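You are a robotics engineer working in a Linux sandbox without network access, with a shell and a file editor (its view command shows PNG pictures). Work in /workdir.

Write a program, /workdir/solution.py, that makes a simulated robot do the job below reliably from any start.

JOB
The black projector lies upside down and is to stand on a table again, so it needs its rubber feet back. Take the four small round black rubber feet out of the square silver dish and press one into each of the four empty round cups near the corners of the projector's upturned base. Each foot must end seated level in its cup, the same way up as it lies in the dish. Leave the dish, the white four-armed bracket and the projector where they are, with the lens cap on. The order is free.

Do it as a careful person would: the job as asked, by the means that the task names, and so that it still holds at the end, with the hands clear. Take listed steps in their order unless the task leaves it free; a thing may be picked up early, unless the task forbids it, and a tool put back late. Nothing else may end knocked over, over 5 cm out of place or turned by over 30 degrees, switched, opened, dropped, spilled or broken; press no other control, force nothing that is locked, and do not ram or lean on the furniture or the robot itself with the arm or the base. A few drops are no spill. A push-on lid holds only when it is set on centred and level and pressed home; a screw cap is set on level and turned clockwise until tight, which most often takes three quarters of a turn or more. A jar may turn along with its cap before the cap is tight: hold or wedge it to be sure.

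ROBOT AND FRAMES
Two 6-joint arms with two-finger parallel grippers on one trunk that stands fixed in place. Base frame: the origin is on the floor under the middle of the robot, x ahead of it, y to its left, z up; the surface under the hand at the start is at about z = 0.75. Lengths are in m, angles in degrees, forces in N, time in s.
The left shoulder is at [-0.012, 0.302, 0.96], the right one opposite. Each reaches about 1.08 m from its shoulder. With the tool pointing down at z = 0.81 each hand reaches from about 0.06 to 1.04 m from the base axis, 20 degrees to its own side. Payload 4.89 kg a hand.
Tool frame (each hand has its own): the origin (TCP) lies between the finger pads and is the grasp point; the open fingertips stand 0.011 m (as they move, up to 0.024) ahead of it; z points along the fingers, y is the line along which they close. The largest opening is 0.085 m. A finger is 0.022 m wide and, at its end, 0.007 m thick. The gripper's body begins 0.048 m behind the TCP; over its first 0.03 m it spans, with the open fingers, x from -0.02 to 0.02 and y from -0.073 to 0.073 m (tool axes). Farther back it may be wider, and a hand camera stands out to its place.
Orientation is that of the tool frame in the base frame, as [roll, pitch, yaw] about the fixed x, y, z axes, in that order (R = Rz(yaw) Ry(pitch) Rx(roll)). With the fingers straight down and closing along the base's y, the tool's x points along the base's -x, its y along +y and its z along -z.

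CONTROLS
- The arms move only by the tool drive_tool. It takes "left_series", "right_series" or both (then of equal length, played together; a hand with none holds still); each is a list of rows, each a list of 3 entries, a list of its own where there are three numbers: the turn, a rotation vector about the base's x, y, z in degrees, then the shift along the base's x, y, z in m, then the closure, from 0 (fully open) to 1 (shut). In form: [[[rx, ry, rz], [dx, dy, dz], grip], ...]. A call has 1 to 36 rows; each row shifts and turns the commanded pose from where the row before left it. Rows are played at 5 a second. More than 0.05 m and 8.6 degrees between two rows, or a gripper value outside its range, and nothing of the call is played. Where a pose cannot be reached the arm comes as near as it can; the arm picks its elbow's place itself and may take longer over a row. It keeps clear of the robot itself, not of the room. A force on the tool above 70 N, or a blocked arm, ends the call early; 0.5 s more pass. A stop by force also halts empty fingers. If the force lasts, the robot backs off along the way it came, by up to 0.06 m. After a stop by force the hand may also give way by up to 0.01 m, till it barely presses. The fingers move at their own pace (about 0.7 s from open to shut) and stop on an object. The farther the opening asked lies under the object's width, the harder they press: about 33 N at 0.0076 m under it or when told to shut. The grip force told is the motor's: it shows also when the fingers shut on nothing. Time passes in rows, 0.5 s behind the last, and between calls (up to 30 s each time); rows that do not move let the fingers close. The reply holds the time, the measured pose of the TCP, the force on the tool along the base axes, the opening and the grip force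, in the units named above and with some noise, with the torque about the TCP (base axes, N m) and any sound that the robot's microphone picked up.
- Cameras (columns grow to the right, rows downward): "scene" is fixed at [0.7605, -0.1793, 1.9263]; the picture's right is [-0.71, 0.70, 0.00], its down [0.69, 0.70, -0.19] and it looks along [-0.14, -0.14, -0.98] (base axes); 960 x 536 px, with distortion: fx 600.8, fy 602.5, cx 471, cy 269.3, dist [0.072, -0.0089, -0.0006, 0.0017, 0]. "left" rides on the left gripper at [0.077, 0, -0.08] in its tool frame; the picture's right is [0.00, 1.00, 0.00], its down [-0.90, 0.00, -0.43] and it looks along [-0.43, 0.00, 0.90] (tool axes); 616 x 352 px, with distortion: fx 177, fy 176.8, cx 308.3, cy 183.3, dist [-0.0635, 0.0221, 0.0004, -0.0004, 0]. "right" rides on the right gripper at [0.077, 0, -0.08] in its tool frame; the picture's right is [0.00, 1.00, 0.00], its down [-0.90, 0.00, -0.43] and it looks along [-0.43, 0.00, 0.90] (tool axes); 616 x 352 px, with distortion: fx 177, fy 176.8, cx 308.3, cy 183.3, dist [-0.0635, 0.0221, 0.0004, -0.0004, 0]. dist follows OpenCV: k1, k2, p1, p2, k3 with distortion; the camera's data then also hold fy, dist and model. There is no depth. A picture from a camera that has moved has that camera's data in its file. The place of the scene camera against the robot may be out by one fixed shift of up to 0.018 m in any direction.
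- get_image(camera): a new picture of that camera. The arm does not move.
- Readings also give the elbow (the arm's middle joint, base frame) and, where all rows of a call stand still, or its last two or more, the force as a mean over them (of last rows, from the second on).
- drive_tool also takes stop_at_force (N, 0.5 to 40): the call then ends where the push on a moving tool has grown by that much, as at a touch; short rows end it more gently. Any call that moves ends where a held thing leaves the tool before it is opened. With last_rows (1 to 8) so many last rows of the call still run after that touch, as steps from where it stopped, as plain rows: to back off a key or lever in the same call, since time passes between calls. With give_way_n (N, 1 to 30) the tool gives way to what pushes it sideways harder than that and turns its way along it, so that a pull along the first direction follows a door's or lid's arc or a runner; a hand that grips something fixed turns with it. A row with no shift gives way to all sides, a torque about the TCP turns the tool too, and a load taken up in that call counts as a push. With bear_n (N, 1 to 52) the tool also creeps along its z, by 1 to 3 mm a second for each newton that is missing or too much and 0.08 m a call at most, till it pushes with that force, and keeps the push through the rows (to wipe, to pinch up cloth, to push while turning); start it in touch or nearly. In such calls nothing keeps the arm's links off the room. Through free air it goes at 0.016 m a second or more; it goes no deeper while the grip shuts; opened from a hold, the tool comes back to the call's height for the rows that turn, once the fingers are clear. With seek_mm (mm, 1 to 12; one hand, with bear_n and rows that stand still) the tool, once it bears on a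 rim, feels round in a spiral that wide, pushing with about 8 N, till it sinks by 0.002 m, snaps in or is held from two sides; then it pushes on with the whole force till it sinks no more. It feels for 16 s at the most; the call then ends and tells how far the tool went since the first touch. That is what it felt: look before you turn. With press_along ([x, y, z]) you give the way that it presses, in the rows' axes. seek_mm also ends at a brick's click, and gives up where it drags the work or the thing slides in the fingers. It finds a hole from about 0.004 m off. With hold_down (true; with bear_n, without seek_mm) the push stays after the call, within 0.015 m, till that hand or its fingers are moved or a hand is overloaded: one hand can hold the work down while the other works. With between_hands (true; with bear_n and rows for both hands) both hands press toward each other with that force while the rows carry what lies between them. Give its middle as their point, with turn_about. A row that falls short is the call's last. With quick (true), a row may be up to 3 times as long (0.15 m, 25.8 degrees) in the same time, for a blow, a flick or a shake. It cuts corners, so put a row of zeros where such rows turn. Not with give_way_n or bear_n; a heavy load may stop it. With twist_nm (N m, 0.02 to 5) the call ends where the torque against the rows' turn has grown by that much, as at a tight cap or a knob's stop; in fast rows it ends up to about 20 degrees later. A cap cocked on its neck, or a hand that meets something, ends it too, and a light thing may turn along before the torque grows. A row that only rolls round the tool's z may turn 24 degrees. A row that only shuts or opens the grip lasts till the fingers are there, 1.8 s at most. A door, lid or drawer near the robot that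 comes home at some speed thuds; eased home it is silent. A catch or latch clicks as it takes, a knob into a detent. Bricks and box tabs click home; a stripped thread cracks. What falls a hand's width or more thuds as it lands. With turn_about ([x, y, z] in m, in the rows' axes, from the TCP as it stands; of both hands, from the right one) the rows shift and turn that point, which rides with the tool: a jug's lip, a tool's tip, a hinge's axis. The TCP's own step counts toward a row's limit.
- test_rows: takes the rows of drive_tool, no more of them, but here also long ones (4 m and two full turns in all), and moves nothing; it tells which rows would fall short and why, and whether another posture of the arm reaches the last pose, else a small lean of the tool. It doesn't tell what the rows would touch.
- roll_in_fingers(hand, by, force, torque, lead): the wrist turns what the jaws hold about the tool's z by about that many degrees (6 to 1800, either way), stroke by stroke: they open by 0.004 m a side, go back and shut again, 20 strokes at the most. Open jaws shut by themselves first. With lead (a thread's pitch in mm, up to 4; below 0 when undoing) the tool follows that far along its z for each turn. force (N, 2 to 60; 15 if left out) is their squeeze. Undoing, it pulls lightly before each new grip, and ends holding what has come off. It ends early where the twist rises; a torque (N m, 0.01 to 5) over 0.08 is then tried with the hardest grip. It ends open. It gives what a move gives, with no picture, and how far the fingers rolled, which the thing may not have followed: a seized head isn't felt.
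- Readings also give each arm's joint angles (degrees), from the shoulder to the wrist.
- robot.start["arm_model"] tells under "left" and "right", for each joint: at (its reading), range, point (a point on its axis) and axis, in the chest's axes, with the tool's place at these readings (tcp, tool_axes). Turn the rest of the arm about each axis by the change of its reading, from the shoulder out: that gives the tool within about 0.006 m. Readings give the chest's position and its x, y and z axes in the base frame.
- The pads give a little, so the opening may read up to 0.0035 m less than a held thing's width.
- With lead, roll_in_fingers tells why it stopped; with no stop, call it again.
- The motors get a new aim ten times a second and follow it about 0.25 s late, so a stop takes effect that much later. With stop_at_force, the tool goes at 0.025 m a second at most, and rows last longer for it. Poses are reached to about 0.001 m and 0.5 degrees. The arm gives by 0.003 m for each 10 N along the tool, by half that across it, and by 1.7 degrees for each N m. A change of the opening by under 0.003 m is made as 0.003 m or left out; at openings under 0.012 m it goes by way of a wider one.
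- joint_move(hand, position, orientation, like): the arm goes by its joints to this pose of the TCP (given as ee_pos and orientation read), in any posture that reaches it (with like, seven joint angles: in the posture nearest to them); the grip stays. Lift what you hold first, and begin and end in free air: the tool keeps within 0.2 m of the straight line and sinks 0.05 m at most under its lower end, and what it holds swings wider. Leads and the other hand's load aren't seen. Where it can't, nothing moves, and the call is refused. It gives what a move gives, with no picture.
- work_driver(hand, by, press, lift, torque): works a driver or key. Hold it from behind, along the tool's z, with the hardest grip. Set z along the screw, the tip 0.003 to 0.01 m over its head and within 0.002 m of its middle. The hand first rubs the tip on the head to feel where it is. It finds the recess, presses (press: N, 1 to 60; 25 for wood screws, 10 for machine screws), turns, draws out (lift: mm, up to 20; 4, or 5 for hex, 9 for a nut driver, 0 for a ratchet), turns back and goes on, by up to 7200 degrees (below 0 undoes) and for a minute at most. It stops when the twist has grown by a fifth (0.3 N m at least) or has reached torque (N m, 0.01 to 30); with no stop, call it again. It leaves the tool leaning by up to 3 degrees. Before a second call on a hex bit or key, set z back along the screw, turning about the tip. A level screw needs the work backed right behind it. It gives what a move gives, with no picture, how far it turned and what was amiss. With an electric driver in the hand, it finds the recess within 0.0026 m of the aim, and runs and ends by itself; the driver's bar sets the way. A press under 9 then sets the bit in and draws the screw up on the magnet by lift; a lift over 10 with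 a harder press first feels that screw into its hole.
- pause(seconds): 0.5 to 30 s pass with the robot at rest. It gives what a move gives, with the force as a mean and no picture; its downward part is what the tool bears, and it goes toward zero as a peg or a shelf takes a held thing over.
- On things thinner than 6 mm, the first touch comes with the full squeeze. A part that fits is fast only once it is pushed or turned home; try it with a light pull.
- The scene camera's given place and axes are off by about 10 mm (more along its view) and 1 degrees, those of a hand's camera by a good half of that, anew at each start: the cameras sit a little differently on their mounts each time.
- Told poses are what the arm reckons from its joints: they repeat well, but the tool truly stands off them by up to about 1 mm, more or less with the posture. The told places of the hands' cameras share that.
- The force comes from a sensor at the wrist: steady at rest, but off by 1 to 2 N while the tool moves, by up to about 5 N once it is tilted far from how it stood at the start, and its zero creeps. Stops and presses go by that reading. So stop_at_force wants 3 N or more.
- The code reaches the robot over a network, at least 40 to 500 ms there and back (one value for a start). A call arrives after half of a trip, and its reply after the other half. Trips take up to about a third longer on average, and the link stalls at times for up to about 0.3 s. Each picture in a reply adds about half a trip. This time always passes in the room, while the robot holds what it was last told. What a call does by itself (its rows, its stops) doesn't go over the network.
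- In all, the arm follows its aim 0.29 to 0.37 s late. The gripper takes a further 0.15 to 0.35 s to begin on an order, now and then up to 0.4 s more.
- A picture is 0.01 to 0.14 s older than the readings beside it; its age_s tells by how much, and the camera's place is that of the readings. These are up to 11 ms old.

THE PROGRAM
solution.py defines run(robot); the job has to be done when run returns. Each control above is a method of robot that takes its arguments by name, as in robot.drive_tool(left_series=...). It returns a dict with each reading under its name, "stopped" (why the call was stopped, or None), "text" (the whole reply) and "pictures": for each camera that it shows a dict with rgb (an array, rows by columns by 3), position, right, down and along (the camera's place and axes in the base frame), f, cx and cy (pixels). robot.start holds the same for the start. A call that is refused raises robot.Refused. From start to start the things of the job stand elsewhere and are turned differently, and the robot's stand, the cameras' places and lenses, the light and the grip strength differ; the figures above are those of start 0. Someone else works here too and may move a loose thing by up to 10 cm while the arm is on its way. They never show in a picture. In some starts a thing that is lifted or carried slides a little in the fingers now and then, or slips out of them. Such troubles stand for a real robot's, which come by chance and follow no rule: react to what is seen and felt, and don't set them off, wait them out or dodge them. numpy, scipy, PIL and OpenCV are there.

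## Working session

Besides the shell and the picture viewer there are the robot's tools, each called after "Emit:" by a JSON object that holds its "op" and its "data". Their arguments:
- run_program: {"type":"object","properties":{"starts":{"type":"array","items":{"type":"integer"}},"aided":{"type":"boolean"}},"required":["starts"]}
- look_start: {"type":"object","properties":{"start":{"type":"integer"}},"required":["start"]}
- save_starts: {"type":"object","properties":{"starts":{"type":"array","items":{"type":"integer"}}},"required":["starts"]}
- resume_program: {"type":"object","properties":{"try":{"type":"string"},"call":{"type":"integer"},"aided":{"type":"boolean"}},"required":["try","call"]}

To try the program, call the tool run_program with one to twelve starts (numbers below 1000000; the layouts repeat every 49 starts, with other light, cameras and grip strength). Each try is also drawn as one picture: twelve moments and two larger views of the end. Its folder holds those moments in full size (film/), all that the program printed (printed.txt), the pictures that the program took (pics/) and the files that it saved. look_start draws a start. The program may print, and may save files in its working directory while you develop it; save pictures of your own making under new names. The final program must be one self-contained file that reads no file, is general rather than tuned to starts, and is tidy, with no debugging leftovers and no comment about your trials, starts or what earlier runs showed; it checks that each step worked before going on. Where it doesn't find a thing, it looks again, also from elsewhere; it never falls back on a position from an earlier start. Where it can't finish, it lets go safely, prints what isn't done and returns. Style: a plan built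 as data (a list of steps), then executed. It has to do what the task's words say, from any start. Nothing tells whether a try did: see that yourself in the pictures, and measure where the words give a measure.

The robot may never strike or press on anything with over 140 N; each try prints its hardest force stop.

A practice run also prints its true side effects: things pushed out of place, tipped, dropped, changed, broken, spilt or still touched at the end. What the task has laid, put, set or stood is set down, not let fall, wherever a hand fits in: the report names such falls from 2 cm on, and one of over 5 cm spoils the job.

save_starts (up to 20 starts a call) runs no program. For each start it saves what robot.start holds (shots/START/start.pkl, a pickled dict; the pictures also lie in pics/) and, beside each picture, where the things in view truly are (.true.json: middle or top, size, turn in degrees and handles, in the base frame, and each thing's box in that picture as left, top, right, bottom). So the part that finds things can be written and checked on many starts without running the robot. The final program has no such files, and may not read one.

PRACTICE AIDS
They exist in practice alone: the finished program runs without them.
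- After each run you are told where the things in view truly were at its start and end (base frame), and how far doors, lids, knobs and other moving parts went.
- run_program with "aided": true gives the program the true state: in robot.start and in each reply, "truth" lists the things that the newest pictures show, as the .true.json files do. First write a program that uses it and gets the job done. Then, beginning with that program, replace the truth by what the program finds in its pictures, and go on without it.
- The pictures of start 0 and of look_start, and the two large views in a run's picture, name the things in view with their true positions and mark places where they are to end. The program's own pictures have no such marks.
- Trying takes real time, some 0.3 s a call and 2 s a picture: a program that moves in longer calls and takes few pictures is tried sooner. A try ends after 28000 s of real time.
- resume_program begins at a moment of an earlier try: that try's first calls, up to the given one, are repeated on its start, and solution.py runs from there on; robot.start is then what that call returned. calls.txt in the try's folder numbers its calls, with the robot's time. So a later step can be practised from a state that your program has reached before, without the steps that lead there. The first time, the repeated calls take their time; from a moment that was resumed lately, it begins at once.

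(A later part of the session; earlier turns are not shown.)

View /tmp/a.png

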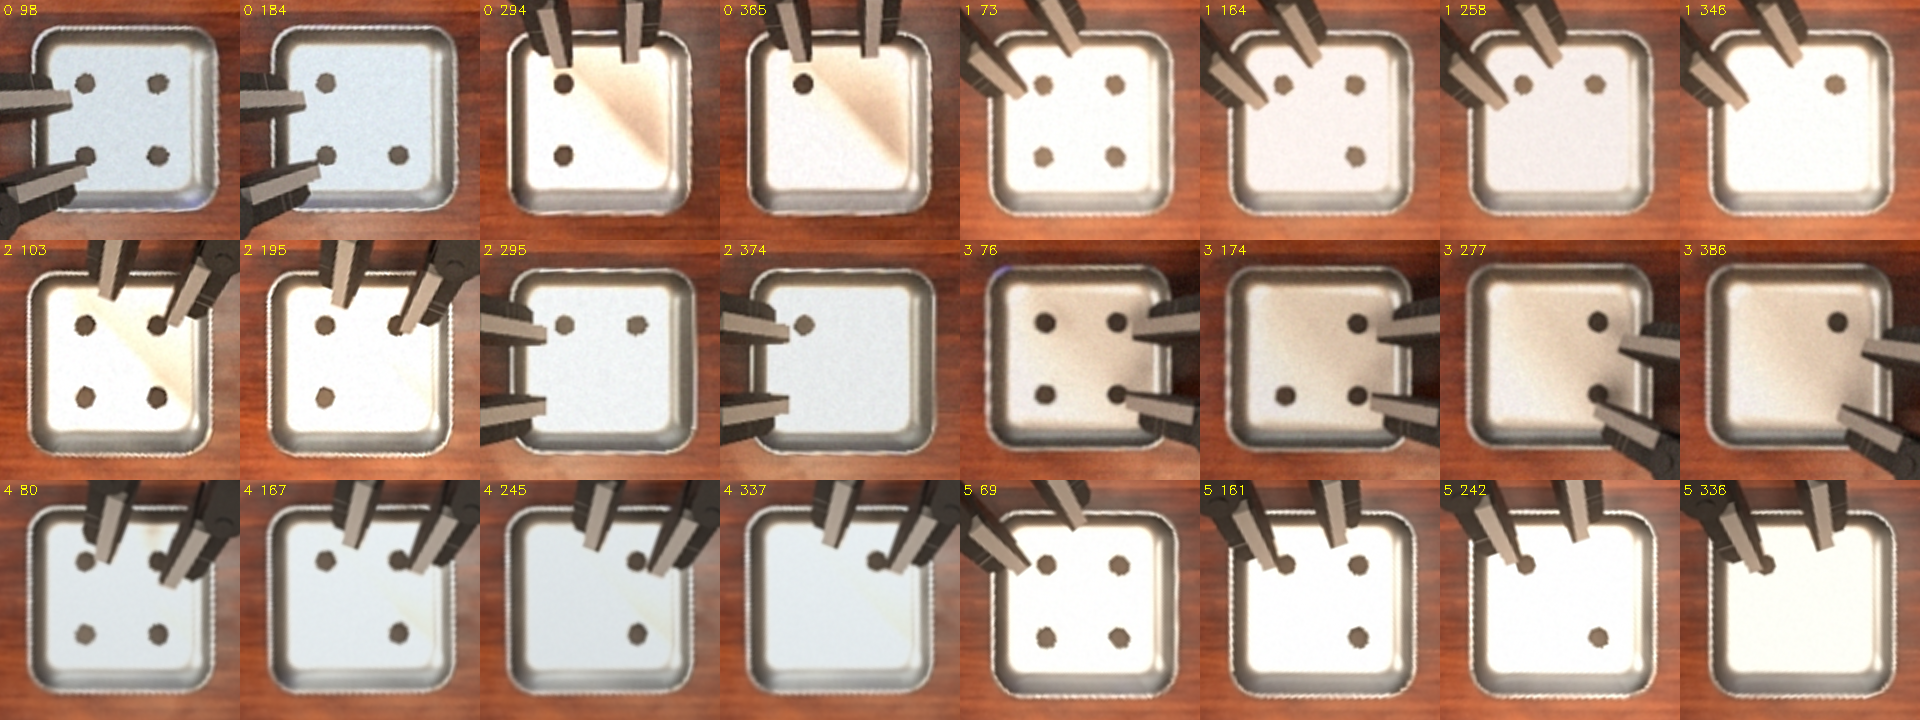

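```bash
cd /workdir; wc -l dev/*.py; cat dev/p1_see.py
```

```text
   49 dev/ba.py
  103 dev/base.py
   20 dev/db.py
   55 dev/hook.py
    9 dev/logs.py
  233 dev/p1_see.py
  171 dev/p2_arm.py
  354 dev/p3_job.py
  300 dev/p3_v1.py
    7 dev/t_plan.py
    8 dev/t_scene.py
   24 dev/view.py
   95 dev/vis.py
 1428 total
"""Puts the four rubber feet from the silver dish into the cups of the upturned projector.

A foot is pinched with the lower corners of the fingertips while the tool leans, so that the hand
camera looks straight down on it and the far cups are within reach. Lengths are in m, angles in degrees.
"""
import collections
import itertools

import cv2
import numpy as np
from scipy.ndimage import gaussian_filter1d
from scipy.optimize import least_squares
from scipy.spatial.transform import Rotation

UP = np.array([0.0, 0.0, 1.0])

# Heights in the base frame.
TABLE = 0.75
DISH_FLOOR = 0.7538
BASE = 0.8586
CUP_FLOOR = 0.865
CUP_RIM = 0.868
PROJECTOR_TOP = 0.87

# Sizes of the things.
FOOT_RADIUS = 0.005
FOOT_HEIGHT = 0.005
BRASS_RADIUS = 0.00345
CUP_RADIUS = 0.0062
DISH_HALF = 0.045

# The projector's base in its own axes: the cups, and the white stickers with their areas.
CUPS = {"lens side rear": (0.1145, 0.096), "lens side front": (0.1145, -0.0628),
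        "vent side rear": (-0.1145, 0.096), "vent side front": (-0.1145, -0.0628)}
STICKERS = np.array([[0.002, 0.0521], [0.0039, 0.0851], [0.0908, 0.1035], [-0.0084, -0.0709]])
STICKER_AREAS = np.array([5.6e-4, 1.3e-4, 1.3e-4, 2.4e-4])
# Its parts as rectangles: middle and half sizes.
PROJECTOR_BOXES = (((0.0, 0.0), (0.152, 0.139)), ((0.082, -0.11), (0.046, 0.053)))
FLAT_BASE = ((0.0, 0.017), (0.124, 0.092))
LENS_HUMP = ((0.082, -0.1), (0.024, 0.047))

# Colour weights under which the inside of a disc is higher than what is round it.
DARK = (-1 / 3, -1 / 3, -1 / 3)
BRASS = (0.8, 0.6, -0.4)


class Trouble(Exception):
    """A step did not work."""


def about_z(angle):
    return Rotation.from_euler("z", angle, degrees=True).as_matrix()


def at_height(point, z):
    return np.array([point[0], point[1], z])


def apart(a, b):
    return float(np.hypot(a[0] - b[0], a[1] - b[1]))


def outside(local, box):
    """How far points lie outside a rectangle."""
    return np.linalg.norm(np.maximum(np.abs(np.subtract(local, box[0])) - box[1], 0), axis=-1)


class Place:
    """Where a thing lies on the table and how it is turned."""

    def __init__(self, xy, yaw):
        self.xy, self.yaw = np.array(xy[:2], float), float(yaw)
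        self.axes = about_z(yaw)[:2, :2]

    def point(self, local, z):
        return at_height(self.xy + self.axes @ local, z)

    def local(self, points):
        return (np.asarray(points)[..., :2] - self.xy) @ self.axes


# ---------------------------------------------------------------- seeing

class View:
    """A picture with its camera; mount corrects the camera's place and axes."""

    def __init__(self, picture, mount=np.zeros(6)):
        self.picture = picture
        self.rgb = picture["rgb"].astype(np.float32)
        self.mounted(mount)

    def mounted(self, mount):
        axes = np.column_stack([self.picture[key] for key in ("right", "down", "along")])
        self.position = np.array(self.picture["position"]) + axes @ mount[:3]
        self.axes = axes @ Rotation.from_rotvec(mount[3:]).as_matrix()
        return self

    def project(self, points):
        camera = self.picture
        seen = (np.asarray(points, float) - self.position) @ self.axes
        x, y = np.moveaxis(seen[..., :2] / np.maximum(seen[..., 2:], 1e-3), -1, 0)
        k1, k2, p1, p2, k3 = camera["dist"]
        r2 = np.minimum(x * x + y * y, 5.0)
        gain = 1 + r2 * (k1 + r2 * (k2 + r2 * k3))
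        column = camera["f"] * (x * gain + 2 * p1 * x * y + p2 * (r2 + 2 * x * x)) + camera["cx"]
        row = camera["fy"] * (y * gain + p1 * (r2 + 2 * y * y) + 2 * p2 * x * y) + camera["cy"]
        return np.stack([column, row], -1)

    def sample(self, points):
        pixels = self.project(points).astype(np.float32)
        return cv2.remap(self.rgb, pixels[..., 0], pixels[..., 1], cv2.INTER_CUBIC)

    def from_above(self, centre, half, cell):
        """A map of the level plane through centre: the points of its cells and their colours."""
        steps = np.arange(-round(half / cell), round(half / cell) + 1) * cell
        points = np.stack(np.meshgrid(steps, steps, [0.0], indexing="ij"), -1)[:, :, 0] + centre
        return points, self.sample(points)


def disc(diameter):
    size = int(diameter) // 2 * 2 + 1
    return cv2.getStructuringElement(cv2.MORPH_ELLIPSE, (size, size))


def fit_circle(view, centre, radius, weights, span=0.002, fixed=False):
    """Fits the edge of a level disc. Gives its centre, its radius and the share of edge found."""
    angles = np.radians(np.arange(0, 360, 7.5))
    rays = np.column_stack([np.cos(angles), np.sin(angles), 0 * angles])
    model = np.column_stack([rays[:, :2], np.ones(len(rays))])
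    each, prior = np.arange(len(rays)), 30.0 if fixed else 0.01
    centre, size = np.array(centre, float), radius
    for reach in (span, span, 0.0012, 0.0012):
        along = size + np.arange(-reach, reach + 1e-9, 1e-4)
        profiles = view.sample(centre + rays[:, None] * along[:, None]) @ np.float32(weights)
        fall = -gaussian_filter1d(profiles, 3, axis=1, order=1, mode="nearest")
        peak = np.argmax(fall[:, 1:-1], 1) + 1
        before, top, after = (fall[each, peak + k] for k in (-1, 0, 1))
        between = 0.5 * (before - after) / np.minimum(before - 2 * top + after, -1e-9)
        edge = along[peak] + 1e-4 * np.clip(between, -1, 1)
        weight = strength = np.clip(top / max(np.percentile(top, 60), 1e-6), 0, 1) ** 2
        for _ in range(8):
            fit = np.linalg.solve(model.T @ (model * weight[:, None]) + np.diag([1e-6, 1e-6, prior]),
                                  model.T @ (weight * edge) + [0, 0, prior * radius])
            miss = edge - model @ fit
            weight = strength / (1 + (miss / 0.0003) ** 2)
        centre[:2] += fit[:2]
        size = fit[2]
    return centre, size, np.mean((np.abs(miss) < 0.0004) & (strength > 0.15))


def white_spots(view, centre, half, cell):
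    """Middles and areas of the white spots on dark ground at the height of the projector's base."""
    points, colours = view.from_above(at_height(centre, BASE), half, cell)
    white = cv2.GaussianBlur(np.clip(colours, 0, 255).min(2), (0, 0), 0.001 / cell)
    ground = cv2.morphologyEx(white, cv2.MORPH_OPEN, np.ones((int(0.026 / cell) | 1,) * 2, np.uint8))
    rise = white - ground
    mask = (rise > 35) & (white > 1.5 * ground) & (rise > 0.5 * cv2.dilate(rise, disc(0.02 / cell)))
    mask = cv2.morphologyEx(mask.astype(np.uint8), cv2.MORPH_OPEN, disc(0.004 / cell))
    _, _, stats, middles = cv2.connectedComponentsWithStats(mask, connectivity=4)
    areas = stats[1:, cv2.CC_STAT_AREA] * cell ** 2
    keep = (areas > 0.5 * STICKER_AREAS.min()) & (areas < 2 * STICKER_AREAS.max())
    return points[0, 0, :2] + middles[1:, ::-1][keep] * cell, areas[keep]


def fit_place(local, seen):
    a, b = local - local.mean(0), seen - seen.mean(0)
    yaw = np.degrees(np.arctan2(np.sum(a[:, 0] * b[:, 1] - a[:, 1] * b[:, 0]), np.sum(a * b)))
    return Place(seen.mean(0) - about_z(yaw)[:2, :2] @ local.mean(0), yaw)


def see_projector(view, centre, half, cell=0.001):
    """The projector's place from at least three of its stickers, or None."""
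    spots, areas = white_spots(view, centre, half, cell)
    alike = np.abs(np.log(areas / STICKER_AREAS[:, None])) < 0.65
    ground = np.array(list(itertools.product((-0.09, -0.06, 0.06), (-0.035, 0.0, 0.04, 0.075))))
    best, best_score = None, 0.0
    for i, j in itertools.combinations(range(len(STICKERS)), 2):
        length = apart(STICKERS[i], STICKERS[j])
        for a, b in itertools.product(np.flatnonzero(alike[i]), np.flatnonzero(alike[j])):
            if abs(apart(spots[a], spots[b]) - length) > 0.003 + 0.05 * length:
                continue
            place = fit_place(STICKERS[[i, j]], spots[[a, b]])
            gaps = np.linalg.norm(place.local(spots) - STICKERS[:, None], axis=2) + ~alike
            found = gaps.min(1) < 0.008
            if found.sum() < 3:
                continue
            seen = spots[gaps.argmin(1)[found]]
            place = fit_place(STICKERS[found], seen)
            miss = np.linalg.norm(place.local(seen) - STICKERS[found], axis=1).max()
            dark, light = (np.median(view.sample([[place.point(p, BASE) for p in where]]).max(2))
                           for where in (ground, STICKERS[found]))
            score = found.sum() - miss / 0.01
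            if miss < 0.0018 * found.sum() - 0.001 and dark < 0.65 * light and score > best_score:
                best, best_score = place, score
    return best


def see_dish(view, centre, half, cell=0.002):
    """The place of the bright square that is most like the dish, and how much it stands out."""
    points, colours = view.from_above(at_height(centre, DISH_FLOOR + 0.003), half + 0.07, cell)
    white = np.log(np.clip(colours, 0, 255).min(2) + 20)
    white = cv2.morphologyEx(white, cv2.MORPH_CLOSE, disc(0.016 / cell))
    steps = np.arange(-round(0.08 / cell), round(0.08 / cell) + 1) * cell
    offsets = np.stack(np.meshgrid(steps, steps, indexing="ij"), -1)
    within = np.abs(points - points.mean((0, 1))).max(2) <= half
    best, best_score = None, -np.inf
    for yaw in range(0, 90, 6):
        inside, outside = [], []
        for turn in (0, 90, 180, 270):
            x, y = np.moveaxis(Place((0, 0), yaw + turn).local(offsets), -1, 0)
            for means, patch in ((inside, (np.minimum(x, y) > 0.018) & (np.maximum(x, y) < 0.042)),
                                 (outside, (np.abs(x - 0.053) < 0.006) & (np.abs(y) < 0.04))):
                means.append(cv2.filter2D(white, -1, np.float32(patch / patch.sum())))
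        score = (np.min(inside, 0) + np.mean(inside, 0) - np.max(outside, 0) - np.mean(outside, 0)) / 2
        peak = np.unravel_index(np.argmax(np.where(within, score, -np.inf)), score.shape)
        if score[peak] > best_score:
            best, best_score = Place(points[peak], yaw), float(score[peak])
    return best, best_score


def see_feet(view, dish):
    """Centres of the feet that lie dark side up in the dish."""
    cell = 0.0005
    points, colours = view.from_above(dish.point((0, 0), DISH_FLOOR + FOOT_HEIGHT / 2), 0.075, cell)
    light = np.log(np.clip(colours, 0, 255).mean(2) + 20)
    depth = cv2.GaussianBlur(cv2.morphologyEx(light, cv2.MORPH_BLACKHAT, disc(0.016 / cell)), (0, 0), 0.002 / cell)
    peaks = (depth == cv2.dilate(depth, disc(0.009 / cell))) & (depth > 0.3)
    feet = []
    for guess in points[peaks & (np.abs(dish.local(points)).max(2) < DISH_HALF + 0.003)]:
        centre, radius, share = fit_circle(view, guess, FOOT_RADIUS, DARK)
        if share > 0.7 and abs(radius / FOOT_RADIUS - 1) < 0.22 and all(apart(centre, f) > 0.007 for f in feet):
            feet.append(centre)
    return feet
```

```bash
cd /workdir; cat dev/p2_arm.py
```

```text
# ---------------------------------------------------------------- moving

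CORNER = np.array([-0.011, 0.0, 0.0239])  # the fingertips' lower edge, in the tool frame
LEAN = 40.0
CLEAR_HEIGHT = 0.895
OPEN, AJAR, PINCH, SHUT = 0.78, 0.82, 0.93, 1.0
TOUCH_FORCE = 3.5

# Balls that cover the hand and its camera: x, y, z in the tool frame, and radius.
HAND = np.array([[0, side * y, z, radius] for side in (-1, 1) for y, z, radius in (
    (0.010, 0.012, 0.014), (0.02, -0.01, 0.016), (0.04, -0.025, 0.02), (0.053, -0.055, 0.022), (0.05, -0.075, 0.024))]
    + [[0, 0, z, 0.045] for z in (-0.09, -0.14, -0.19)] + [[0.077, 0, -0.09, 0.035], [0.045, 0, -0.12, 0.03]])


def attitude(heading, tilt):
    """Tool axes for fingers that point down and, by tilt, toward heading; the camera is on top."""
    ahead, tilt = about_z(heading)[:, 0], np.radians(tilt)
    z = np.sin(tilt) * ahead - np.cos(tilt) * UP
    x = np.cos(tilt) * ahead + np.sin(tilt) * UP
    return np.column_stack([x, np.cross(z, x), z])


class Arm:
    """One arm. Its pose is the place of the fingertips' lower edge, a heading and a tilt.

    Swing is the heading counted from the line out of the arm's base, toward the robot's middle.
    """

    def __init__(self, robot, side):
        self.robot, self.side = robot, side
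        self.sign = 1 if side == "right" else -1
        self.base = np.add(robot.start["chest position"], robot.start["arm_model"][side]["point"][0])
        self.reply, self.grip = robot.start, OPEN
        self.mount, self.calibrated, self.parked = np.zeros(6), False, False
        self.take_measured_pose()

    def reading(self, name):
        return np.array(self.reply[f"{self.side}_{name}"])

    def measured_axes(self):
        return Rotation.from_euler("xyz", self.reading("orientation"), degrees=True).as_matrix()

    def measured(self):
        return self.reading("ee_pos") + self.measured_axes() @ CORNER

    def take_measured_pose(self):
        self.point, self.axes = self.measured(), self.measured_axes()
        self.heading = np.degrees(np.arctan2(self.axes[1, 1], self.axes[0, 1])) + 90
        self.tilt = np.degrees(np.arctan2(self.axes[:, 2] @ about_z(self.heading)[:, 0], -self.axes[2, 2]))

    def bearing(self, point):
        return np.degrees(np.arctan2(point[1] - self.base[1], point[0] - self.base[0]))

    def heading_at(self, point, swing):
        return self.bearing(point) + self.sign * swing

    def swing_at(self, point, heading):
        return (self.sign * (heading - self.bearing(point)) + 30) % 360 - 30

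    def posture(self, point, heading, tilt):
        """Elbow, wrist and roll angles at a pose, and the centres of the three wrist joints."""
        axes = attitude(heading, tilt)
        along = axes[:, 2]
        outer = point - axes @ CORNER - 0.242 * along - self.base
        turn = np.arctan2(outer[1], outer[0]) - self.sign * np.arcsin(min(1, 0.134 / np.hypot(*outer[:2])))
        across = np.array([-np.sin(turn), np.cos(turn), 0.0])
        link = np.cross(along, across)
        link /= np.linalg.norm(link)
        middle = outer - 0.1 * link
        inner = middle - self.sign * 0.134 * across
        elbow = np.arccos(np.clip((inner @ inner - 0.425 ** 2 - 0.392 ** 2) / (2 * 0.425 * 0.392), -1, 1))
        wrist = np.arccos(self.sign * along @ across)
        roll = self.sign * np.arctan2(np.cross(-link, axes[:, 0]) @ along, -link @ axes[:, 0])
        return np.degrees([elbow, wrist, roll]), self.base + np.array([outer, middle, inner])

    def strain(self, point, heading, tilt):
        """Near 0 for an easy pose, over 1 for one at the end of the arm's reach."""
        (elbow, wrist, roll), _ = self.posture(point, heading, tilt)
        return max(((90 - elbow) / 75) ** 3, ((elbow - 90) / 62) ** 3, ((wrist - 90) / 70) ** 4,
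                   2.0 * (not -150 < roll < 171))

    def clearance(self, point, heading, tilt, projector):
        """How far the hand and the wrist stay from the projector."""
        axes = attitude(heading, tilt)
        centres = np.vstack([point + (HAND[:, :3] - CORNER) @ axes.T, self.posture(point, heading, tilt)[1]])
        radii = np.append(HAND[:, 3], [0.06] * 3)
        beside = np.min([outside(projector.local(centres), box) for box in PROJECTOR_BOXES], 0)
        return float(np.min(np.hypot(beside, np.maximum(centres[:, 2] - PROJECTOR_TOP, 0)) - radii))

    def move(self, point=None, heading=None, tilt=None, grip=None, pace=0.04, rest=1, feel=False, yields=False):
        """Goes straight to a pose. With feel it stops at a touch and tells whether there was one."""
        start, axes = self.point, self.axes
        point = start if point is None else np.array(point, float)
        heading = self.heading if heading is None else heading
        tilt = self.tilt if tilt is None else tilt
        self.grip = self.grip if grip is None else grip
        swings = self.swing_at(start, self.heading), self.swing_at(point, heading)
        turn = np.hypot(abs(swings[1] - swings[0]) + abs(self.bearing(point) - self.bearing(start)), tilt - self.tilt)
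        count = int(np.ceil(max(1, np.linalg.norm(point - start) / pace - 1e-6, turn / min(6.0, 200 * pace))))
        rows, tcp = [], start - axes @ CORNER
        for part in np.arange(1, count + 1) / count:
            there = start + part * (point - start)
            turned = attitude(self.heading_at(there, swings[0] + part * (swings[1] - swings[0])),
                              self.tilt + part * (tilt - self.tilt))
            rows.append([Rotation.from_matrix(turned @ axes.T).as_rotvec(degrees=True).tolist(),
                         (there - turned @ CORNER - tcp).tolist(), self.grip])
            tcp, axes = there - turned @ CORNER, turned
        rows += [[[0, 0, 0], [0, 0, 0], self.grip]] * rest
        options = {"stop_at_force": TOUCH_FORCE} if feel else {}
        for first in range(0, len(rows), 36):
            self.reply = self.robot.drive_tool(**{f"{self.side}_series": rows[first:first + 36]}, **options)
            if self.reply["stopped"]:
                break
        self.point, self.axes, self.heading, self.tilt, self.parked = point, axes, heading, tilt, False
        stopped = self.reply["stopped"]
        if feel and stopped and "asked" in stopped:
            way = (point - start) / np.linalg.norm(point - start)
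            self.point = start + way * ((self.measured() - start) @ way)
            return True
        if stopped or (not yields and np.linalg.norm(self.measured() - point) > 0.008):
            dbg('STOP', stopped, mm(self.measured() - point), [k for k in self.reply if 'reach' in k])  #dbg
            self.take_measured_pose()
            raise Trouble(f"the {self.side} arm stopped: {stopped or 'it fell short of its aim'}")
        return False

    def shift(self, ahead=0.0, aside=0.0, up=0.0, **options):
        return self.move(self.point + about_z(self.heading) @ [ahead, aside, up], **options)

    def rise(self, height=CLEAR_HEIGHT, rest=0, **options):
        if self.point[2] < height - 0.001:
            self.move(at_height(self.point, height), rest=rest, **options)

    def travel(self, point, heading, tilt, pace=0.04):
        """Goes to a pose by way of a height that clears everything on the table."""
        self.rise(pace=pace)
        if point[2] < CLEAR_HEIGHT:
            self.move(at_height(point, CLEAR_HEIGHT), heading, tilt, pace=pace, rest=0)
        self.move(point, heading, tilt, pace=pace)

    def settle(self, goal, within=0.0004):
        """Comes down on a point again and again until the hand really stands there."""
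        aim = np.array(goal, float)
        for gain in (1.0, 0.6, 0.6, 0.6, 0.6, 0.6):
            self.move(aim + 0.003 * UP, rest=0)
            self.move(aim)
            miss = goal - self.measured()
            if np.abs(miss).max() < within:
                return
            aim = aim + gain * miss
        dbg('  unsettled', mm(miss))  #dbg

    def touch(self, depth):
        """Feels its way down. Gives the point of the touch."""
        if not self.shift(up=-depth, pace=0.001, rest=0, feel=True):
            raise Trouble("nothing was under the fingers")
        return self.measured()

    def look(self):
        return View(self.robot.get_image(camera=self.side)["pictures"][self.side], self.mount)

    def holds_foot(self):
        return self.grip >= PINCH and 0.0075 < self.reading("width") < 0.012

    def park(self):
        if not self.parked:
            rest = np.array([0.42, -0.6 * self.sign, 1.12])
            self.rise(1.0)
            self.move(rest, self.heading_at(rest, 150), 0.0)
            self.parked = True
```

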